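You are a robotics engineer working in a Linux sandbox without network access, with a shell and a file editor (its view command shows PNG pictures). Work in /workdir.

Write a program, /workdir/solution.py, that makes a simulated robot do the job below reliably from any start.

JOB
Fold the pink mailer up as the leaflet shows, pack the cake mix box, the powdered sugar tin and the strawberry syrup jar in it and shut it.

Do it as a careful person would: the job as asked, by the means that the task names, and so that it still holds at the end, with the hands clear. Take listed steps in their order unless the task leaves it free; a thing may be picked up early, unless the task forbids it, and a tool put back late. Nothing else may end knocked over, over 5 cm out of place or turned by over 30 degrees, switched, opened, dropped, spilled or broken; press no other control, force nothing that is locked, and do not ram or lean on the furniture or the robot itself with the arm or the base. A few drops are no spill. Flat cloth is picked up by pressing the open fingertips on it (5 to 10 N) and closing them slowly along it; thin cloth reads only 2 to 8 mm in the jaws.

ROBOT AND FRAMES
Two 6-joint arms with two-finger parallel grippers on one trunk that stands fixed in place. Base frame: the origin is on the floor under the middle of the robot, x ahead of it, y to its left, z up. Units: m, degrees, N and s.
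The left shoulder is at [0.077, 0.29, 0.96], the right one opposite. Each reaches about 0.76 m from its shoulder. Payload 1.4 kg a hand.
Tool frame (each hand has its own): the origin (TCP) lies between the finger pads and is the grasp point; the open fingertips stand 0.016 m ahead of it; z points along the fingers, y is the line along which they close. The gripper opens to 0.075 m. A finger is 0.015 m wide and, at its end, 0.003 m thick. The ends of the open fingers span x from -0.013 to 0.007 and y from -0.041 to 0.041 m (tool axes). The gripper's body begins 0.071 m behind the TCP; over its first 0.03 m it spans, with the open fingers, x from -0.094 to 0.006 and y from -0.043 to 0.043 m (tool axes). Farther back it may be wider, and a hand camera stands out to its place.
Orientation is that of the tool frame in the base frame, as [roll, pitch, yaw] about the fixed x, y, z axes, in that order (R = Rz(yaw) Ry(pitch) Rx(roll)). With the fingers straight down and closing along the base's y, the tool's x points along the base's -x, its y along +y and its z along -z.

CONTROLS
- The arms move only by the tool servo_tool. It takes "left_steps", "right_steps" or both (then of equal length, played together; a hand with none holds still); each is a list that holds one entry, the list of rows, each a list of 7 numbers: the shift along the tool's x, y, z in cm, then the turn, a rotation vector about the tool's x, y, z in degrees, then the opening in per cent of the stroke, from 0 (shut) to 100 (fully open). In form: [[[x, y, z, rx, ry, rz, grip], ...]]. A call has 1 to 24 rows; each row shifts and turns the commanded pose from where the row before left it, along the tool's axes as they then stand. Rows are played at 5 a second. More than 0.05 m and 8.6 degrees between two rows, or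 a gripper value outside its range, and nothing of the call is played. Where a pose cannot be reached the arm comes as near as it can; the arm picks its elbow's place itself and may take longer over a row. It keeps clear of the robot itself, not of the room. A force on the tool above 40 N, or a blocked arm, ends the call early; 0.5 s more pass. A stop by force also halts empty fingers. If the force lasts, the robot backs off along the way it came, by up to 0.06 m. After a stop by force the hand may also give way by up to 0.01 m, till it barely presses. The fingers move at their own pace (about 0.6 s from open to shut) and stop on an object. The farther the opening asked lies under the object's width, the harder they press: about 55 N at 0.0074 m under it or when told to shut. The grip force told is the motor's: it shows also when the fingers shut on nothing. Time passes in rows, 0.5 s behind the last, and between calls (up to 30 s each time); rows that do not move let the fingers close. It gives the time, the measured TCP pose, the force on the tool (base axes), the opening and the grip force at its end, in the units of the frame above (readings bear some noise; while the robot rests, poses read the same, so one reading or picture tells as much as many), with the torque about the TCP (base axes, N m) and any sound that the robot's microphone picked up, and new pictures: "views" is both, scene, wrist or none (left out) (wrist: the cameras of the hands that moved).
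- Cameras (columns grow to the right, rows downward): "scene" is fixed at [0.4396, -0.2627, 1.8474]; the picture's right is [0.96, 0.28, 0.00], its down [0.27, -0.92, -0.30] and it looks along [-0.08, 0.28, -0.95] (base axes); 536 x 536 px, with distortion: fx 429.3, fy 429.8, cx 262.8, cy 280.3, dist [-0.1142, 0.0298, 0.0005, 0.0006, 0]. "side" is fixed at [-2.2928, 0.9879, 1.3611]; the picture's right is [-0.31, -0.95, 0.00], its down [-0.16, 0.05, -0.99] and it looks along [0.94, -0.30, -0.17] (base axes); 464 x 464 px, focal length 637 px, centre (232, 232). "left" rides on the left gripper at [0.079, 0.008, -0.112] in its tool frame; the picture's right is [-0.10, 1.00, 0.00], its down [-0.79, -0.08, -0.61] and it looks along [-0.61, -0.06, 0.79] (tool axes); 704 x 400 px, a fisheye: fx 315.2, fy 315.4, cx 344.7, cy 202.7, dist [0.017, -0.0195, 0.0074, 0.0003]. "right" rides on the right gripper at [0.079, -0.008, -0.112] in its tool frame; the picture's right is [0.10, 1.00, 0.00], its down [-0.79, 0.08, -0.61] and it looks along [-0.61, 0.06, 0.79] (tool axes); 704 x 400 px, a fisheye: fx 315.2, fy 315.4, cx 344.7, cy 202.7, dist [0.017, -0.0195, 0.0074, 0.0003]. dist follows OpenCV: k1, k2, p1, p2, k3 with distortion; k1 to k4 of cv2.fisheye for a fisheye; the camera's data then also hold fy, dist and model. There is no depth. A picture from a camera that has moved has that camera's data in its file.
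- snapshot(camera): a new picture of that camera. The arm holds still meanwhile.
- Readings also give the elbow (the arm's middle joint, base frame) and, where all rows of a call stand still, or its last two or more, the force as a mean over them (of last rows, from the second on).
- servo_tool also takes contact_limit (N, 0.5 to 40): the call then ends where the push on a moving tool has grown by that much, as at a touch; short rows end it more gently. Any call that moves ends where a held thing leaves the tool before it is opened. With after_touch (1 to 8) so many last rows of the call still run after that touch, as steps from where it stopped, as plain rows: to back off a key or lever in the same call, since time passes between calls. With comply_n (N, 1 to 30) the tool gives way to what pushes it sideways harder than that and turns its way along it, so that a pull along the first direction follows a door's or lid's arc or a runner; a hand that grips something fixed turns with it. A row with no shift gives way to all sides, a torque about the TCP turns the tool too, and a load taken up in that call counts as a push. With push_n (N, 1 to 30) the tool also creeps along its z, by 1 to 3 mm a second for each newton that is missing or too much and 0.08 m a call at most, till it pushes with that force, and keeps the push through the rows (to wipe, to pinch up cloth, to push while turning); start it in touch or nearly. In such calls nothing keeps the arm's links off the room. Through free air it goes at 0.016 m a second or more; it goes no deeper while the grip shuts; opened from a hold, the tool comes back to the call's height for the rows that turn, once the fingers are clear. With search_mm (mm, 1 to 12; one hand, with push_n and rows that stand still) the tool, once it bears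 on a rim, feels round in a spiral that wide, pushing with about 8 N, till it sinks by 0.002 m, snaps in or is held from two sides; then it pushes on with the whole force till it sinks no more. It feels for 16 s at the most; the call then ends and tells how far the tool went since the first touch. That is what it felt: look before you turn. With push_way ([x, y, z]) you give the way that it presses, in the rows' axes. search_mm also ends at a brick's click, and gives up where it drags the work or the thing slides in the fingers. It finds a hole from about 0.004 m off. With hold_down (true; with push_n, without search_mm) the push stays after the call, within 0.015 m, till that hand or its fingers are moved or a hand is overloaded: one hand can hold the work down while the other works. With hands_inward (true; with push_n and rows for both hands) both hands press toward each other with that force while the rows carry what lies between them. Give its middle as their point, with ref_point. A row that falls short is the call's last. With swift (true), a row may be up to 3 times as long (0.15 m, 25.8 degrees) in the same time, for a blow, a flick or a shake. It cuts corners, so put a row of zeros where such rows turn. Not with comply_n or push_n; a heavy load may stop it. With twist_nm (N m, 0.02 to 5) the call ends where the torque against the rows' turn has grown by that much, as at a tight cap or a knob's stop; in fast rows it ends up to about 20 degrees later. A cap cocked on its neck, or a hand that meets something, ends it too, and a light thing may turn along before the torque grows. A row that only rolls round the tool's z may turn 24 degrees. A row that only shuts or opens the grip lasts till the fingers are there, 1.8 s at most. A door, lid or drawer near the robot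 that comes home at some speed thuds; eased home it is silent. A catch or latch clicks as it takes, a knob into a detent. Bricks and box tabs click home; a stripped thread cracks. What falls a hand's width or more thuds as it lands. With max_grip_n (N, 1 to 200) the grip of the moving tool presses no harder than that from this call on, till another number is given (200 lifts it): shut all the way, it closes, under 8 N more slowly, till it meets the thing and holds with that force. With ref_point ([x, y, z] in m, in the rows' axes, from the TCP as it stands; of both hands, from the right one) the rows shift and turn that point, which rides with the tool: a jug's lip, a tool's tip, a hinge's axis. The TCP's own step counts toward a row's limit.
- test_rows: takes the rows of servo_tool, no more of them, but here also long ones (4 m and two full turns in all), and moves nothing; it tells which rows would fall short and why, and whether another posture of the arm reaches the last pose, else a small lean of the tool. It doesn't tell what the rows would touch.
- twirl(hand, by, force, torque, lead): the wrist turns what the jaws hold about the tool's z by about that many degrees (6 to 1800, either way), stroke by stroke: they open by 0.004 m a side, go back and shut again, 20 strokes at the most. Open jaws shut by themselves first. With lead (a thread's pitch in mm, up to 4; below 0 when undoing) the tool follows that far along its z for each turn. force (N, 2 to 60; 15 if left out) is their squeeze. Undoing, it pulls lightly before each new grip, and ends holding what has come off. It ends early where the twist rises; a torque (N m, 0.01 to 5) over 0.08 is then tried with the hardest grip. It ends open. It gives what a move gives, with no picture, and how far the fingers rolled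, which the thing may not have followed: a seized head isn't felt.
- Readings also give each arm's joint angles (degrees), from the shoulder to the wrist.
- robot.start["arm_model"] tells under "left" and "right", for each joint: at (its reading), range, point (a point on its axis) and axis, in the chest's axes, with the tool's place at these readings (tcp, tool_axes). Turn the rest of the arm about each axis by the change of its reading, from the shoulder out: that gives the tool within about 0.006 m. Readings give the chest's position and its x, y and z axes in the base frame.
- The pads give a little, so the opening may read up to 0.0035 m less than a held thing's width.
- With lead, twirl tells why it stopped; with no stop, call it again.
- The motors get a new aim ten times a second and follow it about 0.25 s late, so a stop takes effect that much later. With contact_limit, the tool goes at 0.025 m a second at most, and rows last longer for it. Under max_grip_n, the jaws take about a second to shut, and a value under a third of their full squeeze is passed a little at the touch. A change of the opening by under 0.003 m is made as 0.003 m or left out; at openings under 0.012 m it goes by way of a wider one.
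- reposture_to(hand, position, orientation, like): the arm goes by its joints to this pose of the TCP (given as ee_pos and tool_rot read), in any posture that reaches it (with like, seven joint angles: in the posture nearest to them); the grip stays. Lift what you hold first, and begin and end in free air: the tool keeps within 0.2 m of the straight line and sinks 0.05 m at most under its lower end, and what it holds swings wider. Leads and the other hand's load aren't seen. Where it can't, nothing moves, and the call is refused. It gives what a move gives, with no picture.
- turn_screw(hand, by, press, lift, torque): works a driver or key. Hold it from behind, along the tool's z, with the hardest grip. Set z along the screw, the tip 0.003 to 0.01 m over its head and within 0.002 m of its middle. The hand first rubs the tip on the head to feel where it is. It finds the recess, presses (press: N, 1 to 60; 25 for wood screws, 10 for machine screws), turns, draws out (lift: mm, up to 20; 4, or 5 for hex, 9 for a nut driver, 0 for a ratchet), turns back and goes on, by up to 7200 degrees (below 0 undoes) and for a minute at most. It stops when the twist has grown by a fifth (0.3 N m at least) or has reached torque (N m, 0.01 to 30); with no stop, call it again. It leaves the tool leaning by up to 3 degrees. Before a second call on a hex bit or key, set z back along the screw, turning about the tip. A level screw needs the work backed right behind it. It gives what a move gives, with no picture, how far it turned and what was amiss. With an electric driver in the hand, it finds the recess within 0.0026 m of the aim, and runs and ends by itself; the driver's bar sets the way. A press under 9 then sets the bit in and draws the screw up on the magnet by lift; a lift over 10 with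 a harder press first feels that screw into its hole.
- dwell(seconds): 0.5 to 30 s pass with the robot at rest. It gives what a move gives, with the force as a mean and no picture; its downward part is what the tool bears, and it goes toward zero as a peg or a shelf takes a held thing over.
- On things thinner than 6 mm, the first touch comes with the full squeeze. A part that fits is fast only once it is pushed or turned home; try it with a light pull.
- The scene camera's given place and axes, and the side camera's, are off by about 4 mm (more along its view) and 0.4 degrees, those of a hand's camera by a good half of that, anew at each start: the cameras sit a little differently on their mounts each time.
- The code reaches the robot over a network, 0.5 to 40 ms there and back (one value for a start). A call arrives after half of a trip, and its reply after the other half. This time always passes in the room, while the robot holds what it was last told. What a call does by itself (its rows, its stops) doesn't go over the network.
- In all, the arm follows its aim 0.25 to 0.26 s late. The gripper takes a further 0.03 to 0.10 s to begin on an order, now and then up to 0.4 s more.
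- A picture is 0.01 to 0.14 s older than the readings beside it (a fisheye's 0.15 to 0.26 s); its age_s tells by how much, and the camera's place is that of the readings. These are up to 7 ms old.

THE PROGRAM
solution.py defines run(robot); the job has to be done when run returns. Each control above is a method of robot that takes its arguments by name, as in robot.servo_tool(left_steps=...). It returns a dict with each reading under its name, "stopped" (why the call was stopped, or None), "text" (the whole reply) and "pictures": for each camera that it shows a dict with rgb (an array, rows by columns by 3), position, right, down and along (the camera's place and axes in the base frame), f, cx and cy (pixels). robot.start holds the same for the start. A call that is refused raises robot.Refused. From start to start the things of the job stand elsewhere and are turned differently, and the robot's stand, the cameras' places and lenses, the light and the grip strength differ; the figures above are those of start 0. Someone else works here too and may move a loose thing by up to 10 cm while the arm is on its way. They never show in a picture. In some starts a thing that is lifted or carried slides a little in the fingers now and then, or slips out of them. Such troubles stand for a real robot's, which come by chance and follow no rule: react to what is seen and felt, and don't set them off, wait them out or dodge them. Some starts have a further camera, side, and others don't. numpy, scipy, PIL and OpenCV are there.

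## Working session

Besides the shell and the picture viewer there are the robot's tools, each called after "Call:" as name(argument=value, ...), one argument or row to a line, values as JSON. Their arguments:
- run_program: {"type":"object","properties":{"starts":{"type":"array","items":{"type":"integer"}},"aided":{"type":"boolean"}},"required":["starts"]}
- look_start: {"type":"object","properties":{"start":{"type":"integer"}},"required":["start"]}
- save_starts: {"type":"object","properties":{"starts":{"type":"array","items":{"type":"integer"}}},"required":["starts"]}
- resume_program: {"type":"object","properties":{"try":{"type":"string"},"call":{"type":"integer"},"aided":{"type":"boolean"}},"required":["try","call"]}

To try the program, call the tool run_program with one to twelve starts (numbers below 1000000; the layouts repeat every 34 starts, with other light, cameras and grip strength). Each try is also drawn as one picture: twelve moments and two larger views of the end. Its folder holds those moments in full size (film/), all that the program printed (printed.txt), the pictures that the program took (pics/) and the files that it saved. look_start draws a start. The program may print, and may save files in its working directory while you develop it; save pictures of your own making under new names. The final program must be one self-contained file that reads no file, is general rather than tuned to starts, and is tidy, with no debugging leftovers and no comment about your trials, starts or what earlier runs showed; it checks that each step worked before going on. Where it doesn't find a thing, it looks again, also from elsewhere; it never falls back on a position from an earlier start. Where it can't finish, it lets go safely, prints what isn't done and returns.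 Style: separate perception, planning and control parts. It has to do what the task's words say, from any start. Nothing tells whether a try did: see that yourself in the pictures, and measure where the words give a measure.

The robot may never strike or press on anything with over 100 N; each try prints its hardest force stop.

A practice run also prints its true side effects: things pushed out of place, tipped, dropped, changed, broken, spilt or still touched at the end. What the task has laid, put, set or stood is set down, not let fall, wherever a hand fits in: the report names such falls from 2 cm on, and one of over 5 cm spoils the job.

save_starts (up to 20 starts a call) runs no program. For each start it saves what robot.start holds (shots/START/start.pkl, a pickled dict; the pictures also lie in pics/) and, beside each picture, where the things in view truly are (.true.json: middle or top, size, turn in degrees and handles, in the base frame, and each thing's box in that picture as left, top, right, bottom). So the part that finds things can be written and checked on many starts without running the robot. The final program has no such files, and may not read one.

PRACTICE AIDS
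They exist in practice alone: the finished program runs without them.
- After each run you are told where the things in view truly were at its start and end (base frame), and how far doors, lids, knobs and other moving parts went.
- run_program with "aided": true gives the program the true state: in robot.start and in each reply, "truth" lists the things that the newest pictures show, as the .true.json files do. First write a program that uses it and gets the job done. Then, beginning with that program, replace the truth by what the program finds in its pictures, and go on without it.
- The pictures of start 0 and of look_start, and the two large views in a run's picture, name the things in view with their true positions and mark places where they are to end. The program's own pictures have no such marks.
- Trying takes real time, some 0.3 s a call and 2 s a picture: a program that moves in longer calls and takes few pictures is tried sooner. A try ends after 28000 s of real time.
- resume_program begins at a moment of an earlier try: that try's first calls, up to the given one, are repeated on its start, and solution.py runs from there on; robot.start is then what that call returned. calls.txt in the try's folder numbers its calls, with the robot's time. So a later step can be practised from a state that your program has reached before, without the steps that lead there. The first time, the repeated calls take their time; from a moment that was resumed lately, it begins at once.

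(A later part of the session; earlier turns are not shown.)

```bash
cd /workdir; cat src/g_stands.py
```

```text
# ---------------------------------------------------------------------------------------------
# Planning: where the mailer has to stand
# ---------------------------------------------------------------------------------------------

# For each stage: the value at which its plans have ample room, and the places (x, y, heading) round which the
# arms have the reach for it. Near CENTRE they have it for all stages. Each place has its mirror image.
CENTRE = (380, 95, -88)
FLAT = list(product((325, 345, 365, 385, 405, 425), range(0, 241, 30), range(-100, -45, 10)))
STAGES = {
    'inner': (0.5, FLAT),
    'front': (0.4, [(x, y, a) for x, y, a in FLAT if x >= np.interp(a, [-80, -70, -60], [380, 360, 325])]),
    'back ear': (0.4, list(product((325, 345, 365, 380), range(0, 181, 30), range(-100, -55, 10)))),
    'front ear': (0.4, FLAT),
    'crank': (0.2, [(x + 2.3 * (a + 90), y, a) for x, y, a in product((335, 350, 365), range(45, 251, 25), range(-90, -55, 5))]),
    'box': (0.4, list(product((380, 400, 420), range(5, 131, 30), (-90,))))}
# The trunk's plate overhangs the table, and the front ears' corners have to rise in front of it.
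PLATE_FRONT, EAR_CORNERS = 166, [(141, -104, 58), (-141, -104, 58)]


def with_mirrored(places):
    places = np.array(places, float)
    return np.vstack([places, places * (1, -1, -1) - (0, 0, 180)])


def stage_plans(planner, stage):
    """The plans for what is left to do of a stage. Those for the erected box count for less after the first, as it is easily moved."""
    mailer = planner.mailer

    def given(angles, later=False):
        return planner.supposing(mailer=mailer.bent(angles), keeper=None, floor=max(planner.floor, 0.2) if later else planner.floor)

    if stage == 'crank':
        ahead = crank_advance(planner)
        yield crank_plan(planner, ahead)
        yield roll_plan(planner.supposing(mailer=Mailer(mailer.pose @ shift(y=ahead - 25), {**mailer.angles, 'back': 86})), -crank_side(mailer))
    elif stage == 'box':
        angles = {(name, side): 90 for name in ('outer', 'rim', 'inner') for side in SIDES}
        sides = [side for side in SIDES if mailer.angle(('outer', side)) < 70]
        wings = [side for side in SIDES if mailer.angle(('wing', side)) < LEAST['wing']]
        for side in sides:
            yield roll_plan(given({}), side)
        for side in wings:
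            yield wing_plan(given(angles, sides or side != wings[0]), side)
            angles['wing', side] = 90
        yield lid_plan(given(angles, sides or wings))
    else:
        for name in [n for n in NAMES if kind(n) == stage and mailer.angle(n) < LEAST[stage]]:
            if stage == 'front ear':
                yield front_ear_plan(planner, name[1])
                continue
            if mailer.angle(name) < LIFTED:
                yield pinch_lift_plan(planner, name)
            if stage != 'inner':
                yield scoop_plan(given({name: max(mailer.angle(name), 15)}), name)


def stage_value(planner, stage, beat):
    """How well a stage can be done where the mailer stands; `beat` if no better than that."""
    value = STAGES[stage][0]
    if stage in ('front', 'back ear', 'front ear'):
        value = min(value, (apply(planner.mailer.pose, EAR_CORNERS)[:, 0].min() - PLATE_FRONT) / 40)
    if value <= beat:
        return value
    for plan in stage_plans(planner.supposing(floor=beat), stage):
        value = min(value, plan.value)
        if value <= beat:
            break
    return value


def margins(planner, places, blocks=None):
    """How far the mailer would keep off the other things at each of the places."""
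    frames = np.array(list(Mailer(np.eye(4), planner.mailer.angles).frames().values()))
    rim, poses = rim_points(frames)[::2], poses_of(places, TABLE)
    blocks = [b for b in planner.blocks if b.packed is None] if blocks is None else blocks
    return np.min([np.full(len(poses), 99)] + [outside(carried(inverse(b.pose) @ poses, rim), b.edges).min(1) for b in blocks], axis=0)


def crank_advance(planner):
    """How far the mailer is to slide away from the trunk while its back wall is raised, to give the next hand room."""
    mailer = planner.mailer
    x, _, a = with_mirrored([place_of(mailer.pose)])[int(crank_side(mailer) > 0)]
    raised = planner.supposing(mailer=mailer.bent({'back': 90}))
    steps = np.linspace(np.clip(np.interp(wrap(a + 90), [0, 15, 30], [406, 412, 445]) - x, 15, 60), 10, 6)
    return steps[np.argmax(np.minimum(margins(raised, [place_of(mailer.pose @ shift(y=far - 8)) for far in steps]), 3))]


def riders(planner):
    """The board and the goods that stand on it."""
    board = planner.block('board')
    return [b for b in planner.blocks if b.name != 'leaflet' and outside(apply(inverse(board.pose), b.pose[:3, 3]), board.edges) < 0]


def choose_stand(planner, stage, shunned=()):
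    """The pose for a stage, or None if the mailer may stay where it is. The board may be in its way, at a cost.
    At the `shunned` places the arms have met their limits."""
    here, (ample, places) = place_of(planner.mailer.pose), STAGES[stage]
    places, weights, board = with_mirrored([CENTRE] + places), np.array([1, 1, 3]), riders(planner)
    pressed = np.array(list(product((-1, 1), (-1, 1), [0]))) * ((200, 30, 0) if stage == 'inner' else (110, 70, 0))
    drawback = np.maximum(outside(carried(poses_of(np.vstack([places, here]), TABLE), pressed), planner.table).max(1), 0) / (250 if stage == 'box' else 100)
    for place in shunned:
        drawback += 0.3 * np.exp(-(((np.vstack([places, here]) - place) * weights / 35) ** 2).sum(1))
    fixed = margins(planner, places, [b for b in planner.blocks if b not in board and b.packed is None])
    costs = (np.interp(fixed, [-100, 5, 30], [3, 0.15, 0]) + np.interp(margins(planner, places, board), [-100, -50, 4, 10, 35], [2, 0.6, 0.35, 0.15, 0]) +
             cdist(places * weights, with_mirrored([CENTRE]) * weights).min(1) / 1200 +
             np.linalg.norm((places - here) * weights, axis=1) / 2000 + drawback[:-1] + 0.1)
    chosen, value = None, stage_value(planner, stage, planner.floor) - drawback[-1] - (stage == 'crank') * 0.05
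    value = -np.inf if value <= planner.floor else value
    for k in np.argsort(costs)[:25]:
        if ample - costs[k] > value:
            pose = poses_of([places[k]], TABLE)[0]
            supposed = planner.supposing(mailer=replace(planner.mailer, pose=pose))
            found = stage_value(supposed, stage, max(value + costs[k], planner.floor))
            if found > max(value + costs[k], planner.floor):
                chosen, value = pose, found - costs[k]
    return chosen


def board_shifts(planner):
    """Vectors by which the board can be shifted without leaving the table or meeting other things, the shortest first."""
    board, moving = planner.block('board'), riders(planner)
    rim = apply(board.pose, board.ring(0)[0])
    for far, toward in product((30, 45, 60, 80, 105), range(0, 360, 20)):
        by = far * np.array([cos(toward), sin(toward), 0])
        room = [outside(apply(inverse(b.pose), rim + by), b.edges).min() for b in planner.blocks if b not in moving]
        room.append(margins(planner, [place_of(planner.mailer.pose)], [board.at(shift(*by) @ board.pose)])[0])
        if min(room) > 10 and outside(board.pose[:3, 3] + by, planner.table) < -25:
            yield by


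def clearing_shift(planner, target):
    """How to shift the board out of the way of the mailer's target pose; None if it need not be, or cannot."""
    board, place = planner.block('board'), [place_of(target)]
    if margins(planner, place, [board])[0] < 7:
        return next((by for by in board_shifts(planner) if margins(planner, place, [board.at(shift(*by) @ board.pose)])[0] > 20 and
                     shove_plan(planner.supposing(floor=0.2), by).options), None)
    return None


def nearing_shift(planner, good, value):
    """How to shift the board so that taking a good on it is worth more than `value` (None if there is no such way), and that worth."""
    def distance(by):
        return min(np.linalg.norm(good.pose[:3, 3] + by - MOUNT[hand]) for hand in HANDS)

    chosen = None
    shifts = sorted(board_shifts(planner), key=distance) if good in riders(planner) else []
    for far in (45, 60, 80, 105):
        for by in [by for by in shifts if abs(np.linalg.norm(by) - far) < 1][:2]:
            found = take_value(planner, {b.name: shift(*by) for b in riders(planner)}, good) - far / 1000
            if found > value and shove_plan(planner.supposing(floor=0), by).options:
                chosen, value = by, found
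    return chosen, value


def packing_move(planner, good, enough):
    """What to do next to get a good into the box: 'carry' or 'turn' it by a plan, or 'shift' the board by a vector.
    It goes straight into the box if that is worth `enough`."""
    direct = pack_plan(planner, good)
    if direct.value > enough:
        return 'carry', direct
    fetch = fetch_plan(planner, good)
    if fetch.value > 0.45:
        return 'carry', fetch
    plan = max(direct, fetch, key=lambda p: p.value)
    by, value = nearing_shift(planner, good, max(plan.value, 0) + 0.1)
    turn_plan = Plan(0) if good.round or value > 0.45 else nudge_plan(planner, good)
    if turn_plan.options:
        return 'turn', turn_plan
    return ('carry', plan) if by is None else ('shift', by)


def next_stop(planner, target):
    """Where to slide the mailer next on its way to the target pose, keeping off the other things."""
    start, end = place_of(planner.mailer.pose), place_of(target)
    detours = np.random.default_rng(0).normal(0, 1, (120, 3)) * np.outer(np.linspace(0, 1, 120), (70, 70, 18))
    wanted = min(*margins(planner, [start, end]), 12)

    def cost(detour):
        via = (start + end) / 2 + detour
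        tight = wanted - margins(planner, np.vstack([np.linspace(start, via, 6), np.linspace(via, end, 6)])).min()
        return max(tight - 2, 0) + 0.05 * np.linalg.norm(detour * (1, 1, 3))

    detour = min(detours, key=cost)
    leg = (start + end) / 2 + detour - start if detour.any() else end - start
    return poses_of([start + leg / np.ceil(max(np.linalg.norm(leg[:2]) / 170, abs(leg[2]) / 36, 1e-3))], TABLE)[0]
```

```bash
cd /workdir; cat src/k_job.py
```

```text
# ---------------------------------------------------------------------------------------------
# The job
# ---------------------------------------------------------------------------------------------

# How a side may be left by a roll: the angles of its outer wall, rim and inner wall.
SIDE_STATES = [(90, 78, 100), (52, 33, 78), (48, 20, 48), (38, 5, 27), (3, 0, 19)]
# How the lid and its flap may be left by a try at shutting.
LID_STATES = [(90, 90), (57, 70), (33, 60), (3, 35), (3, 70)]
TUCKED = 76     # from this angle of the lid on, its flap is in the box


class Job(Hands):
    """The steps of the job. Each is checked by a look, and tried again if it did not work."""

    def __init__(self, rig):
        super().__init__(rig)
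        self.home = None                    # where the board stood at first
        self.made, self.shunned = [], []    # the moves of this step, and the mailer's places at which they failed

    def steps(self):
        return ([('finding the things', self.get_bearings)] +
                [('creasing a side', self.fold, ('inner', side)) for side in SIDES] +
                [('raising the front wall', self.fold, 'front')] +
                [(f'folding a {ear} in', self.fold, (ear, side)) for ear in ('back ear', 'front ear') for side in SIDES] +
                [('raising the back wall', self.raise_back)] +
                [('rolling a side in', self.lock_side)] * len(SIDES) +
                [('packing the goods', self.pack)] * len(GOODS) +
                [('folding a wing', self.fold, ('wing', side)) for side in SIDES] +
                [('shutting the lid', self.close)])

    def work(self):
        steps = self.steps()
        for k, step in enumerate(steps):
            if k < self.first: continue  # dev
            self.begin(k, step[1], step[2:])  # dev
            if not self.perform(*step):
                print('Not done:', ', '.join(dict.fromkeys(title for title, *_ in steps[k:])))
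                break
        self.withdraw(HANDS)
        self.begin(17, self.put_board_back, ())  # dev
        if self.home is not None and not self.perform('putting the board back', self.put_board_back):
            print('Not done: putting the board back')
        self.clear_away()

    def perform(self, title, step, *args):
        self.made, self.shunned = [], []
        try:
            step(*args)
        except Exception as trouble:
            print(traceback.format_exc()[-600:] if not isinstance(trouble, Trouble) else '', end='')  # dev
            print(f"{self.rig.reply['t']:.0f} s: stopped {title}: {trouble}")
            return False
        print(f"{self.rig.reply['t']:.0f} s: done with {title}", *[move.__name__ for move in self.made], sep=', ')
        return True

    def clear_away(self):
        self.withdraw(HANDS)
        try:
            self.go({hand: replace(PARKED[hand], width=OPEN) for hand in HANDS})
        except Trouble as trouble:
            print(f'The arms stay where they are: {trouble}')

    def whim_for(self, move):
        return 0 if move in (self.drag, self.carry) else min(0.12 * self.made.count(move), 0.36)

    def attempt(self, move, *args):
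        """Makes a move, in another way if this step has made it before; if it breaks off, the hands withdraw."""
        Option.whim = self.whim_for(move)
        self.made.append(move)
        try:
            return move(*args)
        except Trouble as trouble:
            print(f"{self.rig.reply['t']:.0f} s: {move.__name__} broke off: {trouble}")
            self.shunned += [place_of(self.mailer.pose)] * isinstance(trouble, Barred)
            self.withdraw()
        finally:
            Option.whim = 0
            self.eyes.pushed(6, 2.5, 1)

    def get_bearings(self):
        """Looks round from high up, and then at the blank from many sides, which shows the arms' errors."""
        views = [self.eyes.view(hand, self.rig.robot.start['pictures'][hand]) for hand in HANDS]
        seen = self.eyes.discover(views)
        for toward, pitch in ((0, 15), (45, 20), (-45, 20)):
            R = rz(toward) @ ry(-pitch) @ DOWN
            views += self.look({hand: [Way(frame(R, (310, 220 * side + toward, 990)), OPEN)] for hand, side in zip(HANDS, SIDES)})
            seen = (seen and self.eyes.follow(views[-2:])) or self.eyes.discover(views[-2:])
        self.survey() if seen else self.sweep_for_blank()
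        self.eyes.take_stock(views)
        for swing, pitch, roll, far in ((30, -10, 12, 290), (-35, 15, -15, 270), (-15, -15, 17, 250), (45, 20, -8, 270)):
            views += self.watch(self.mailer.pose[:3, 3], spread=80, swing=swing, pitch=pitch, roll=roll, far=far)
            self.eyes.follow(views[-2:])
        self.eyes.tracker.anchor()
        self.eyes.take_stock(views)
        for target in ((600, -200), (650, 300), (450, -450), (700, 0)):
            if 'board' not in [block.name for block in self.planner.blocks]:
                views += self.watch(np.array([*target, TABLE]), pitch=20, far=420)
                self.eyes.take_stock(views)
        self.view_board(40)
        self.eyes.mark_table()
        self.home = self.planner.block('board').pose

    def sweep_for_blank(self):
        for target in product((330, 480), (0, 200, -200)):
            if self.eyes.discover(self.watch(np.array([*target, TABLE]), far=450)):
                return
        raise Trouble('the mailer is not to be seen')

    def stand(self, stage):
        """Slides the mailer to where the arms can do a stage of the job, with the board out of its way."""
        target = choose_stand(self.planner, stage, self.shunned)
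        if target is None:
            return
        enough = stage_value(self.planner.supposing(mailer=replace(self.mailer, pose=target)), stage, self.planner.floor) - 0.1
        misses = [np.inf] * 2
        for _ in range(8):
            miss = max(np.divide(apart(self.mailer.pose, target), (7, 2.2)))
            if miss < 1 or miss > 0.8 * misses[-2] or (miss < 3.5 and stage_value(self.planner, stage, enough) > enough):
                return
            self.note('stand %s %s %.2f' % (stage, vec(place_of(target)), enough))  # dev
            by = clearing_shift(self.planner, target)
            if by is None:
                misses.append(miss)
                stop = next_stop(self.planner, target)
                by_wall = self.planner.keeper or self.eyes.tracker.locked or (
                    self.made.count(self.carry) < 3 and carry_plan(self.planner.supposing(floor=0.15), stop).options)
                self.attempt(self.carry if by_wall else self.drag, stop)
                self.survey()
            else:
                self.shift_board(by)

    def shift_board(self, by):
        self.attempt(self.shove, by)
        self.view_board(np.linalg.norm(by))

    def view_board(self, reach):
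        """Finds the board and the goods on it anew; gives the names of the goods that are not known."""
        board = self.planner.block('board')
        elsewhere = [b.name for b in self.planner.blocks if b not in riders(self.planner)]
        views, sought = self.locate(board, reach), [good for good in GOODS if good.name not in elsewhere]
        for swing, pitch in ((30, 10), (-30, 25), (None, None)):
            sought = self.eyes.find_goods(sought, views)
            if not sought or swing is None:
                return [good.name for good in sought]
            views = self.glance(board.pose[:3, 3], swing, pitch, 380)

    def put_board_back(self):
        """Shifts the board to where it stood, in several steps if no hand can take it all the way."""
        self.locate(self.planner.block('board'))
        for _ in range(7):
            by = (self.home - self.planner.block('board').pose)[:3, 3]
            if np.linalg.norm(by) < 25:
                return
            part = next((part for part in (1, 0.6) if shove_plan(self.planner.supposing(floor=0.2), part * by).options), 0.4)
            self.shift_board(part * by)
        raise Trouble('the board does not get back to its place')

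    def fold(self, name):
        """Folds a panel till it is seen to rest far enough up."""
        stage, crush = kind(name), 22
        for _ in range(8):
            angle = self.mailer.angle(name)
            if angle >= LEAST[stage]:
                return
            if angle < LIFTED and self.made.count(self.pinch_lift) >= 2:
                self.shunned.append(place_of(self.mailer.pose))
            self.stand('box' if stage == 'wing' else stage)
            if stage in ('wing', 'front ear'):
                self.attempt(self.wing if stage == 'wing' else self.front_ear, name[1])
            elif stage == 'inner' or angle < LIFTED:
                self.attempt(self.pinch_lift, name)
            elif stage == 'front':
                self.attempt(self.scoop, name, crush)
                crush = min(crush + 3, 30)
            else:
                self.attempt(self.scoop, name)
            self.survey(name)
        if self.mailer.angle(name) < LEAST[stage] - 3:
            raise Trouble(f'the {stage} does not stay folded')

    def raise_back(self):
        """Raises the back wall and keeps hold of its ear. The box is moved if the other hand has no room for its side."""
        for _ in range(4):
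            if not self.planner.keeper:
                self.stand('crank')
                self.attempt(self.crank)
            if self.planner.keeper:
                self.attempt(self.tilt_back, 87)
            self.survey('back')
            if self.planner.keeper and 80 < self.mailer.angle('back') and self.made.count(self.tilt_back) < 3:
                if roll_plan(self.planner, SIDES[HANDS.index(self.planner.keeper)]).value < 0.1:
                    self.stand('box')
            if self.planner.keeper and 85 < self.mailer.angle('back') < 89:
                return
        if not self.planner.keeper or not 83 < self.mailer.angle('back') < 91:
            raise Trouble('the back wall does not stand')

    def lock_side(self):
        """Rolls a side over its two ears till its tabs have clicked into their slots, or it stands all the same."""
        locked = [side for side in SIDES if ('outer', side) in self.eyes.tracker.locked]
        side = -locked[0] if locked else SIDES[HANDS.index(self.planner.keeper)]
        creases, ear, clicks = [(name, side) for name in ('outer', 'rim', 'inner')], ('back ear', side), self.rig.clicks
        for _ in range(6):
            if locked and self.planner.keeper != HANDS[side < 0]:
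                self.attempt(self.take_over, -side)
                self.survey(ear)
            if locked:
                self.stand('box')
            rolled = self.mailer.angle(creases[0]) > 80 and sum(map(self.mailer.angle, creases)) > 245
            if rolled and self.made.count(self.reseat) == 2:
                break
            for last in (105, 112, 120):
                if not rolled and self.mailer.angle(ear) < LEAST['back ear']:
                    self.attempt(self.back_ear, side, last)
                    self.survey(ear)
            self.attempt(self.reseat if rolled else self.roll, side)
            if self.rig.clicks - clicks >= 2:
                break
            self.withdraw()
            views = self.watch(apply(self.mailer.pose, (side * 90, 0, 40)))
            self.eyes.decide(views, [dict(zip(creases, angles)) for angles in SIDE_STATES])
            self.survey()
        else:
            raise Trouble('the tabs of a side do not click in')
        self.eyes.tracker.lock(creases + [('front ear', side), ear] + ['front'] * len(locked))
        if locked:
            self.withdraw(HANDS)
            self.survey()

    def pack(self):
        """Packs the nearest good that is not yet in the box. One that is hard to take is first turned or brought nearer."""
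        if not any(block.packed is not None for block in self.planner.blocks):
            self.view_board(30)
        loose = [self.planner.block(good.name) for good in GOODS if self.planner.block(good.name).packed is None]
        good = min(loose, key=lambda g: min(np.linalg.norm(g.pose[:3, 3] - MOUNT[hand]) for hand in HANDS))
        self.locate(good)
        for _ in range(10):
            Option.whim = self.whim_for(self.transfer)
            move, *args = packing_move(self.planner, good, 0.3 - 0.1 * min(self.made.count(self.transfer), 3))
            if move == 'shift':
                self.shift_board(*args)
            else:
                self.attempt(self.nudge if move == 'turn' else self.transfer, good, *args)
            if self.in_box(good):
                return self.straighten(good)
        raise Trouble(f'the {good.name} could not be packed')

    def straighten(self, good):
        for _ in range(2):
            if misplaced(self.planner, good):
                self.attempt(self.adjust, good)
                if not self.in_box(good):
                    raise Trouble(f'the {good.name} is no longer in the box')

    def in_box(self, good):
        """Looks where a good has got to, and tells whether it is in the box."""
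        good.packed = None
        near = np.linalg.norm((good.pose - self.mailer.pose)[:3, 3]) < 130
        if not near or self.eyes.find(good, self.survey(), 18, 15) <= SURE:
            try:
                self.locate(good)
            except Trouble:
                if not self.mailer.holds(good):
                    raise
                print(f'The {good.name} was let go in the box and is seen nowhere else; it is taken to be in there')
        if self.mailer.holds(good):
            good.packed = inverse(self.mailer.pose) @ good.pose
        return good.packed is not None

    def locate(self, block, reach=30):
        """Finds a thing anew, from other sides and farther round if need be. Gives the views that show it."""
        is_good = block.name in PLACES
        for swing, pitch, far, more in ((0, 20, 300, 0), (0, 15, 380, 100), (30, 25, 400, 130), (-30, 5, 450, 220)):
            views = self.glance(block.pose[:3, 3], swing, pitch, far + block.size[0] / 3)
            if views and self.eyes.find(block, views, reach + more, *((90, 7) if is_good else (30, 0))) > SURE:
                block.pose = self.resting(block.pose) if is_good else block.pose
                return views
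        raise Trouble(f'the {block.name} is not to be seen')

    def close(self):
        """Tucks the flap in and presses the lid home, till it is seen to stay down."""
        for _ in range(8):
            if self.mailer.angle('lid') < TUCKED:
                self.stand('box')
                self.attempt(self.shut)
            else:
                self.attempt(self.press_home)
                if self.lid_is_down():
                    return
            self.view_lid()
        raise Trouble('the lid does not stay shut')

    def view_lid(self):
        """Looks whether the flap is in behind the front wall. If the lid stands open, its wings are seen to."""
        views = self.watch(apply(self.mailer.pose, (0, 0, 70)))
        self.eyes.decide(views, [dict(lid=lid, flap=flap) for lid, flap in LID_STATES])
        if self.mailer.angle('lid') >= TUCKED and self.eyes.follow(views):
            return self.eyes.expect({'lid': 90, 'flap': 90, ('wing', 1): 90, ('wing', -1): 90}, 1)
        self.survey('lid', 'flap')
        if self.mailer.angle('lid') < 15:
            for side in SIDES:
                self.fold(('wing', side))

    def lid_is_down(self):
        paths = profile_plan(self.planner).ways(self.mailer)
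        views = self.look(paths) if paths else self.survey()
        down, *ajar = (self.eyes.misfit(views, dict(lid=lid, flap=179 - lid)) for lid in (91, 82, 74))
        self.note('down %.2f ajar %.2f %.2f' % (down, *ajar))  # dev
        return down < min(0.25, *ajar)


def run(robot):
    Job(Rig(robot)).work()
```

```bash
cd /workdir; grep -n "^def \|^class " src/f1_steps.py src/f0_planning.py; cat /tmp/t4.py; cat dev/st.py
```

```text
src/f1_steps.py:15:def kind(name):
src/f1_steps.py:19:def viewing_ways(_, target, toward, pitch, roll, far):
src/f1_steps.py:25:def viewing_options(hand, target, swing=0, pitch=8, roll=0, far=340):
src/f1_steps.py:33:def viewing_plan(planner, target, spread=30, **wish):
src/f1_steps.py:40:def pinch_lift_ways(mailer, name, along, camera, lean, top):
src/f1_steps.py:51:def pinch_lift_plan(planner, name):
src/f1_steps.py:57:def scoop_ways(mailer, name, along, camera, lean, last):
src/f1_steps.py:74:def press_way(F, place, camera, lean, touch):
src/f1_steps.py:79:def hold_ways(mailer, place, camera, lean, press, states):
src/f1_steps.py:85:def hold_options(F, hand, places, make, *args, tilts=(22, 40), step=0.05):
src/f1_steps.py:94:def scoop_plan(planner, name):
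src/f1_steps.py:105:def overfold_ways(mailer, along, camera, lean):
src/f1_steps.py:113:def overfold_plan(planner, side):
src/f1_steps.py:118:def touching(w, mailer, name, force=0.0):
src/f1_steps.py:129:def clamp_ways(mailer, angle, along, camera, lean, states, height, width):
src/f1_steps.py:136:def clamp_options(angle, places, states, height=45, width=50):
src/f1_steps.py:141:def front_ear_ways(mailer, side, wall, camera, swing, lean, last):
src/f1_steps.py:153:def front_ear_plan(planner, side, wall=86, last=162):
src/f1_steps.py:159:def back_ear_ways(mailer, side, lean, tilt, last):
src/f1_steps.py:169:def back_ear_plan(planner, side, last):
src/f1_steps.py:174:def crank_ways(mailer, side, spot, lean, stroke, back, splay, ahead, stop=92):
src/f1_steps.py:200:def crank_side(mailer):
src/f1_steps.py:205:def crank_plan(planner, ahead):
src/f1_steps.py:212:def roll_ways(mailer, side, along, camera, lean, tilt, radius=24):
src/f1_steps.py:266:def astride(mailer, side, height, width, press=0, cant=0):
src/f1_steps.py:276:def seat_ways(mailer, side):
src/f1_steps.py:281:def seat_plan(planner, side):
src/f1_steps.py:285:def roll_plan(planner, side):
src/f1_steps.py:298:def grasp_of(good, lean, tilt=0, skew=0):
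src/f1_steps.py:304:def set_at(grasp, pose, **changes):
src/f1_steps.py:308:def take_ways(grasp, source):
src/f1_steps.py:313:def place_for(planner, good):
src/f1_steps.py:326:def misplaced(planner, good):
src/f1_steps.py:333:def put_ways(mailer, good, place, lean, skew):
src/f1_steps.py:340:def pack_ways(mailer, good, place, lean, spin, skew):
src/f1_steps.py:345:def pack_plan(planner, good):
src/f1_steps.py:352:def adjust_ways(mailer, good, now, place, lean, part):
src/f1_steps.py:359:def adjust_plan(planner, good):
src/f1_steps.py:365:def free_spots(planner, good, hand, far):
src/f1_steps.py:392:def fetch_ways(_, good, grasp, spin, target=None):
src/f1_steps.py:401:def take_plan(planner, good, hand):
src/f1_steps.py:409:def take_value(planner, moved, good):
src/f1_steps.py:415:def fetch_plan(planner, good):
src/f1_steps.py:428:def resting_on(planner, pose, margin):
src/f1_steps.py:434:def nudge_ways(_, place, camera, lean, good):
src/f1_steps.py:441:def nudge_plan(planner, good):
src/f1_steps.py:457:def shove_ways(_, place, camera, lean, board, by):
src/f1_steps.py:464:def shove_plan(planner, by):
src/f1_steps.py:473:def wing_ways(mailer, side, swing, start, end, last=174, radius=47):
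src/f1_steps.py:486:def wing_plan(planner, side):
src/f1_steps.py:493:def twist_ways(mailer, along, skew, last):
src/f1_steps.py:505:def over_lid(mailer, along, skew, lid, flap, lean, slack):
src/f1_steps.py:515:def lid_ways(mailer, rest, first, along, skew, final, tuck=128):
src/f1_steps.py:544:def lid_plan(planner):
src/f1_steps.py:564:def home_ways(mailer, place, camera, lean):
src/f1_steps.py:571:def home_plan(planner):
src/f1_steps.py:575:def profile_plan(planner):
src/f1_steps.py:582:def drag_ways(mailer, place, camera, lean, target):
src/f1_steps.py:590:def drag_plan(planner, target):
src/f1_steps.py:599:def side_ways(mailer, side):
src/f1_steps.py:604:def carry_ways(mailer, target, make, *args):
src/f1_steps.py:611:def carry_plan(planner, target):
src/f0_planning.py:6:class Way:
src/f0_planning.py:26:def blend_ways(a, b, t):
src/f0_planning.py:31:def way(F, point, camera, lean=(0, 0), width=0, finger=0, **more):
src/f0_planning.py:39:class Stance:
src/f0_planning.py:84:def arms_gap(one, other):
src/f0_planning.py:96:class Option:
src/f0_planning.py:110:class Plan:
src/f0_planning.py:119:class Planner:
import sys; sys.path.insert(0,'/workdir/dev')
from st import *
p=load_state('105_start315',643.1)
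good=p.block('cake')
def tell(tag,q):
    t=time.process_time(); G=q.block('cake'); print(tag,'direct %.2f'%pack_plan(q,G).value,'fetch %.2f'%fetch_plan(q,G).value,'take %.2f'%take_plan(q,G,'right').value,'spots',len(free_spots(q,G,'right',500)),'%.0fs'%(time.process_time()-t))
for x,y in((380,95),(380,125),(380,160)):
    tell((x,y),p.supposing(mailer=replace(p.mailer,pose=poses_of([(x,y,-90)],TABLE)[0])))
tell('no tin',p.supposing(blocks=[b for b in p.blocks if b.name!='tin']))
for by in((23,-39,0),(-10,-59,0),(-23,-39,0)):
    r=riders(p); tell(by,p.supposing(blocks=[b.at(shift(*by)@b.pose) if b in r else b for b in p.blocks]))
pl=take_plan(p,good,'right'); o=pl.options[0]; print(o.cost,show(p,o.ways(p.mailer)[1]))
lean=np.degrees(np.arccos(-o.args[1].pose[2,2])); print(lean)
for spot in free_spots(p,good,'right',np.interp(lean,[30,55],[440,560])):
    puts=p.best([Option(o.cost,o.hand,fetch_ways,*o.args,spot@frame(rz(spin))) for spin in (0,180)])
    print(vec(place_of(spot)),'%.2f %.2f'%(puts.value,pack_plan(p,good.at(spot)).value))
from lab import *
def load_state(run,t=None):
    fs=sorted(glob.glob('/workdir/runs/%s*/st_*.pkl'%run),key=lambda f:float(f.split('st_')[-1][:-4]))
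    f=fs[-1] if t is None else min(fs,key=lambda f:abs(float(f.split('st_')[-1][:-4])-t))
    arms,m,n,things,tracker,greys,count,pl,k,more=pickle.load(open(f,'rb'))
    p=Planner(arms); vars(p).update(pl); p.truth=m; p.tracker=tracker; return p
```

```bash
cd /workdir; sed -n 205,472p src/f1_steps.py
```

```text
def crank_plan(planner, ahead):
    side = crank_side(planner.mailer)
    return planner.best([Option(0.03 * max(60 - lean - end, 0) + 0.005 * (back + splay - 18), HANDS[side > 0], crank_ways,
                                side, (149, 101), lean, lean + end, back, splay, ahead)
                         for lean, end, back, splay in product(range(-6, 25, 3), (48, 45, 42), (0, 4, 8), (18, 23))])


def roll_ways(mailer, side, along, camera, lean, tilt, radius=24):
    """Shut fingers lift a side by its edge. Then the jaws part, and the inner finger rolls it over the
    ears and closes it against the outer one. It pushes close to the rim, so that the rim takes its share of
    the bend; to slide there, it lets the side spring back a little."""
    outer, rim, inner = ('outer', side), ('rim', side), ('inner', side)
    E, first, start = mailer.crease(outer), mailer.angle(outer), mailer.angle(inner) + mailer.angle(rim)
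    touch = (outer, rim, inner)
    finger = -1 if camera == 0 else 1

    def state(wall, top):
        share = max(np.interp(top - min(start, 20), [0, 24, 100, 170], [0, 12, 80, 85]), mailer.angle(rim))
        return {outer: max(wall, first), rim: share, inner: top - share}

    def spot(angles, r):
        return apply(inverse(E) @ mailer.bent(angles).frames()[inner], (side * (188 + r), side * along, 0))

    def lifting(wall, top, overlap, width):
        angles = state(wall, top)
        edge, slope = spot(angles, 71), max(angles[outer] + top, 90 - tilt)
        overlap = min(overlap, (edge[2] - 6) / sin(slope))
        point = edge + overlap * np.array([0, cos(slope), -sin(slope)]) - (4 - width / 10) * np.array([0, sin(slope), cos(slope)])
        w = way(E, point, camera, (lean, -tilt), width, finger, angles=angles, touch=touch)
        return w.pressing(E, np.array([0, 1.4, 1.3 * cos(wall + 20)]) * (wall > 0))

    def pushing(wall, top, r, back, width, force):
        angles = state(wall, top)
        w = way(E, spot(angles, r), camera, (lean, -back), width, finger, angles=angles, touch=touch)
        return touching(w, mailer, inner).pressing(E, (0, *force))

    if first + start < 100:
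        lift = [lifting(wall, start + more, overlap, width)
                for wall, more, overlap, width in [(0, 0, 20, 0), (5, 14, 20, 0), (15, 27, 24, 0), (35, 27, 28, 10), (55, 26, 30, 30)]]
        lift += [pushing(wall, start + more, *rest) for wall, more, *rest in [
            (72, 21, 41, 26, 40, (1.3, 0.2)), (48, 10, 38, 33, 30, (0.3, -0.3)), (46, 10, radius - 1, 35, 30, (0.2, -1)), (70, 15, radius - 2, 27, 44, (1.4, -0.4)),
            (86, 17, radius - 2, 20, 56, (1.9, -1)), (90, 35, radius - 1, 18, 58, (2.8, -3))]]
        lift = [lift[0].moved(E, y=-50, z=50), lift[0].moved(E, y=-16)] + lift
    else:
        lift = [pushing(first + part * (90 - first), start + more, radius, 20, 56, force)
                for part, more, force in [(0, 0, (0, 0)), (0.4, 4, (0.9, -0.6)), (0.8, 9, (1.6, -1.3)), (1, 13, (2.4, -2.2))]]
        lift = [lift[0].moved(E, y=-25, z=55), lift[0].moved(E, y=-10, z=10)] + lift
    top = lift[-1].angles[rim] + lift[-1].angles[inner]
    lift += [pushing(90, *more) for more in [(75, radius, 15, 56, (2.3, -3.8)), (95, radius, 14, 48, (1.8, -4)), (103, radius, 14, 37, (1.2, -4.5))]
             if more[0] > top + 5]
    close = []
    for t, (top, r, back, force) in zip(np.linspace(0, 1, 5), [(115, 1, 10, (1, -5)), (135, 4, 4, (0.6, -5)), (148, 10, 0, (0.3, -4)),
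                                                               (156, 22, 0, (0, -2)), (160, 35, 0, (0, -1))]):
        angles = state(90, top)
        point = spot(angles, radius + r) * (1 - t, 1, 1) + (t * side * 10, 0, 0)
        w = way(E, point, camera, (lean + t * (-side * WALL_LEAN - lean), -back), point[1] + 4.5, finger, angles=angles,
                touch=touch + (('front ear', side), ('back ear', side), 'palm'))
        close.append(w.pressing(E, (0, *force)))
    return lift + close + [astride(mailer, side, 18, 13), astride(mailer, side, 13, 15, 22, 6)]


def astride(mailer, side, height, width, press=0, cant=0):
    """Jaws on both faces of a rolled side, leaning clear of the lid. From low enough the palm bears on the rim;
    a hand that is canted about it pushes the inner wall's foot outward."""
    angles = {('outer', side): 90, ('rim', side): 90, ('inner', side): 90}
    w = way(mailer.pose, (side * 104.5, 10, height), -90, (0, -WALL_LEAN), width, angles=angles,
            touch=(*angles, ('front ear', side), ('back ear', side), 'palm'))
    w.pose = w.pose @ about(rx(-cant * side * np.sign(w.pose[:3, 1] @ mailer.pose[:3, 0])), HEEL)
    return w.pressing(mailer.pose, (0.65 * side * cant, 0, -press), HEEL) if press else w


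def seat_ways(mailer, side):
    down = astride(mailer, side, 20, 44)
    return [down.moved(down.pose, z=-85), down]


def seat_plan(planner, side):
    return planner.best([Option(0, HANDS[side > 0], seat_ways, side)])


def roll_plan(planner, side):
    return planner.best([Option(0.02 * (32 - lean) + 0.01 * (35 - tilt) - 0.004 * along, HANDS[side > 0], roll_ways,
                                side, side * along, 90 + side * 90, -side * lean, tilt)
                         for along, lean, tilt in product((0, -12), (18, 25, 32), (35, 28))])


# Where the goods stand in the box, and how far the hand leans away from the lid to set them there.
PLACES = {'tin': ((32, 28), (38, 42)), 'cake': ((-32, 4), (26, 32)), 'jar': ((37, -28), (21, 26))}
FREE_DEPTH = np.array([-59.5, 63.5])      # from behind the tucked flap to the back wall
WEIGHT = {'cake': 1.9, 'tin': 0.8, 'jar': 1.0}       # N
SHY = 16        # a light touch on the open lid would tip the box over


def grasp_of(good, lean, tilt=0, skew=0):
    """Open jaws round a good that stands at the origin, across its width."""
    F = frame(rz(skew) @ ry(tilt), (0, 0, good.size[2] - np.interp(lean, [45, 60], [17, 13])))
    return way(F, (0, 1.5 + lean / 7, 0), -90, (0, -lean), min(OPEN, good.size[0] + 22), touch=(good.name, 'board'), room=6)


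def set_at(grasp, pose, **changes):
    return replace(grasp, pose=pose @ grasp.pose, **changes)


def take_ways(grasp, source):
    down = set_at(grasp, source, shy=SHY)
    return [down.moved(down.pose, z=-15).moved(source, z=50), down]


def place_for(planner, good):
    """A good's place in the box, and the gap that it has there before and behind it: midway between its neighbours."""
    to_box, (x, y) = inverse(planner.mailer.pose), PLACES[good.name][0]
    low, high = FREE_DEPTH + good.size[1] / 2 * np.array([1, -1])
    for other in GOODS:
        if good.round and other.round and other.name != good.name:
            block = planner.block(other.name)
            ox, oy = PLACES[other.name][0] if block.packed is None else (to_box @ block.pose)[:2, 3]
            reach = np.sqrt(max((good.size[0] + other.size[0]) ** 2 / 4 - (x - ox) ** 2, 0))
            low, high = (low, oy - reach) if oy > y else (oy + reach, high)
    return np.array([x, np.clip((low + high) / 2, y - 4, y + 4)]), (high - low) / 2


def misplaced(planner, good):
    """Whether a good in the box stands in the way of the flap, or of a good that is still to come."""
    others = [b for b in planner.blocks if b.round and good.round and b is not good and b.packed is None]
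    return (apply(inverse(planner.mailer.pose), good.corners())[:, 1].min() < FREE_DEPTH[0] + 2 or
            any(place_for(planner, other)[1] < 4.5 for other in others))


def put_ways(mailer, good, place, lean, skew):
    """From over the box down to a place in it. The front one of the round goods keeps forward on its way."""
    target = mailer.pose @ frame(rz(skew), (*place, CARD))
    put = set_at(grasp_of(good, lean), target, width=good.size[0] + 7, room=1, touch=tuple(PLACES))
    return [put.moved(target, y=-20, z=100), put.moved(target, y=-3 * (place[1] < 15), z=52), put]


def pack_ways(mailer, good, place, lean, spin, skew):
    """Take a good from where it stands, and set it in its place in the box."""
    return take_ways(grasp_of(good, lean), good.pose @ frame(rz(spin))) + put_ways(mailer, good, place, lean, skew)


def pack_plan(planner, good):
    leans, spins, skews = PLACES[good.name][1], range(0, 360, 20 if good.round else 180), (0, 15, -15) if good.round else (0,)
    across, place = {hand: max(-side * good.pose[1, 3], 0) / 1000 for hand, side in zip(HANDS, SIDES)}, place_for(planner, good)[0]
    return planner.best([Option(0.004 * abs(skew) + 0.02 * abs(lean - leans[0]) + across[hand], hand, pack_ways, good, place, lean, spin, skew)
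                         for hand, lean, spin, skew in product(HANDS, leans, spins, skews)])


def adjust_ways(mailer, good, now, place, lean, part):
    """Jaws that take a good in the box, a `part` of the way from its place to where it is `now`, and slide it there."""
    spot = np.array([now[0], place[1] + part * (now[1] - place[1])])
    down, up = (put_ways(mailer, good, p, lean, 0) for p in (spot, spot + place - now))
    return [replace(w, width=good.size[0] + 12) for w in down] + up[::-1]


def adjust_plan(planner, good):
    now, leans = (inverse(planner.mailer.pose) @ good.pose)[:2, 3], PLACES[good.name][1]
    return planner.best([Option(0.5 * (1 - part) + 0.02 * abs(lean - leans[0]), hand, adjust_ways, good, now, place_for(planner, good)[0], lean, part)
                         for hand, lean, part in product(HANDS, (*leans, leans[0] - 5), (1, 0.75, 0.5, 0.3))])


def free_spots(planner, good, hand, far):
    """Poses on the table or the board, about `far` from the arm's foot, where a good may stand for a while."""
    board = planner.block('board')
    spots = np.array(list(product(range(280, 700, 20), range(-560, 560, 20), [TABLE])), float)
    radial = np.degrees(np.arctan2(*(spots - MOUNT[hand]).T[1::-1]))
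    rim = np.vstack([good.outline, (good.outline + np.roll(good.outline, 1, 0)) / 2])
    poses, worth = [], []
    for spin in (0,) if good.round else (0, 30, -30, 60, -60):
        turns = np.array([rz(a - 90 + spin) for a in radial])
        feet = spots[:, None] + (turns[:, :, :2] @ rim.T).transpose(0, 2, 1)
        on_board = -outside(apply(inverse(board.pose), spots), board.edges) - 35
        room = np.minimum(outside(apply(inverse(board.pose), feet), board.edges).min(1) - 12, -outside(spots, planner.table) - 25)
        room = np.minimum(np.maximum(room, on_board), outside(apply(inverse(planner.mailer.pose), feet), EDGES[0]).min(1) - 50)
        room = np.minimum(room, np.linalg.norm((spots - good.pose[:3, 3])[:, :2], axis=1) - 25)
        for b in planner.blocks:
            if b is not good and b is not board:
                room = np.minimum(room, outside(apply(inverse(b.pose), feet), b.edges).min(1) - 15)
        for k in np.flatnonzero(room > 0):
            poses.append(frame(turns[k], spots[k] + (0, 0, board.size[2] * (on_board[k] > 0))))
            worth.append(min(room[k], 25) - 0.15 * abs(np.linalg.norm(spots[k, :2] - MOUNT[hand][:2]) - far) - 0.2 * abs(spin))
    chosen = []
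    for k in np.argsort(worth)[::-1]:
        if len(chosen) < 10 and all(max(np.divide(apart(poses[k], c), (45, 20))) > 1 for c in chosen):
            chosen.append(poses[k])
    return chosen


def fetch_ways(_, good, grasp, spin, target=None):
    """Take a good and, if there is a target, set it down there."""
    ways = take_ways(grasp, good.pose @ frame(rz(spin)))
    if target is not None:
        over, put = take_ways(replace(grasp, width=min(OPEN, good.size[0] + 14)), target)
        ways += [over, put.moved(target, z=25), put]
    return ways


def take_plan(planner, good, hand):
    """Takes a good in whatever grasp reaches it."""
    slants = [(0, 0)] if good.round else list(product((0, 8, -8, 15, -15), (0, 10, -10, 18, -18)))
    grasps = [(0.003 * lean + 0.025 * np.hypot(*slant), grasp_of(good, lean, *slant)) for lean, slant in product((0, 15, 30, 42, 50, 55), slants)]
    spins = range(0, 360, 10 if good.round else 180)
    return planner.best([Option(cost, hand, fetch_ways, good, grasp, spin) for (cost, grasp), spin in product(grasps, spins)])


def take_value(planner, moved, good):
    """How well a good could be taken if things stood elsewhere; `moved` gives their motions by name."""
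    supposed = planner.supposing(floor=0, blocks=[b.at(moved.get(b.name, np.eye(4)) @ b.pose) for b in planner.blocks])
    return max(take_plan(supposed, supposed.block(good.name), hand).value for hand in HANDS)


def fetch_plan(planner, good):
    """Takes a far good and sets it down where it can be taken anew."""
    for plan in sorted((take_plan(planner, good, hand) for hand in HANDS), key=lambda p: -p.value):
        for take in plan.options:
            lean = np.degrees(np.arccos(-take.args[1].pose[2, 2]))
            for spot in free_spots(planner, good, take.hand, np.interp(lean, [30, 55], [440, 560])):
                puts = planner.best([Option(take.cost, take.hand, fetch_ways, *take.args, spot @ frame(rz(spin)))
                                     for spin in range(0, 360, 20 if good.round else 180)], floor=min(plan.value, 0.6 - take.cost) - 0.01)
                if puts.options and pack_plan(planner.supposing(floor=0.4), good.at(spot)).options:
                    return puts
    return Plan(planner.floor)


def resting_on(planner, pose, margin):
    """The board, if a good with this pose has its middle so far inside of that."""
    board = planner.block('board')
    return board if outside(apply(inverse(board.pose), pose[:3, 3]), board.edges) < -margin else None


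def nudge_ways(_, place, camera, lean, good):
    """Shut fingertips push one end of the cake box aside, so that it turns."""
    start = way(good.pose, (*place, 13), camera, lean, touch=('board',), room=5, shy=SHY)
    end = replace(start.moved(good.pose, x=-np.sign(place[0]) * 48, y=-np.sign(place[1]) * 6), touch=('board', good.name))
    return [start.moved(good.pose, z=50), start, end.pressing(good.pose, (-np.sign(place[0]), 0, 0))]


def nudge_plan(planner, good):
    """Turns a cake box that lies across the arms' way toward one of them."""
    plans, now = [Plan(planner.floor)], take_value(planner, {}, good)
    others = [b for b in planner.blocks if b.name in PLACES and b is not good]
    for face, end in product(SIDES, SIDES):
        motion = good.pose @ about(rz(face * end * 21), (0, -end * 70, 0)) @ inverse(good.pose)
        foot = apply(motion @ good.pose, np.c_[np.vstack([good.outline, good.outline * (1, 0)]), np.zeros(8)])
        gain = take_value(planner, {good.name: motion}, good) - now
        stays = resting_on(planner, motion @ good.pose, 15) is resting_on(planner, good.pose, 0)
        if gain > 0.15 and stays and all(outside(apply(inverse(b.pose), foot), b.edges).min() > 0 for b in others):
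            plan = planner.supposing(floor=0.3).best([o for hand in HANDS for o in hold_options(
                good.pose, hand, [(face * 43, end * 42)], nudge_ways, good, tilts=(22, 40, 50))])
            plans += [Plan(min(plan.value, now + gain), plan.options)] * bool(plan.options)
    return max(plans, key=lambda p: p.value)


def shove_ways(_, place, camera, lean, board, by):
    """Shut fingertips press on the board and take it along."""
    down = replace(press_way(board.pose @ shift(z=board.size[2]), place, camera, lean, ('board',)), shy=SHY)
    along = [replace(down.moved(np.eye(4), *by * t), touch=('board', 'palm', *PLACES)) for t in (0.5, 1)]
    return [down.moved(board.pose, z=45), down] + along + [along[-1].moved(board.pose, z=45)]


def shove_plan(planner, by):
    """Shifts the board by a vector. The nearer the fingers are to the line along which its middle goes, the less it turns."""
    board = planner.block('board')
    x, y, _ = unit(by) @ board.pose[:3, :3]
    places = sorted(product((-110, -80, -45, 0, 45, 80, 110), (-62, 0, 62)), key=lambda p: abs(p[0] * y - p[1] * x) - 0.2 * (p[0] * x + p[1] * y))
    places = [p for p in places if outside(apply(board.pose, (*p, 0)) + by, planner.table) < 15]
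    return planner.best([o for hand in HANDS for o in hold_options(board.pose, hand, places, shove_ways, board, by, tilts=(22, 40, 52), step=0.025)])
```

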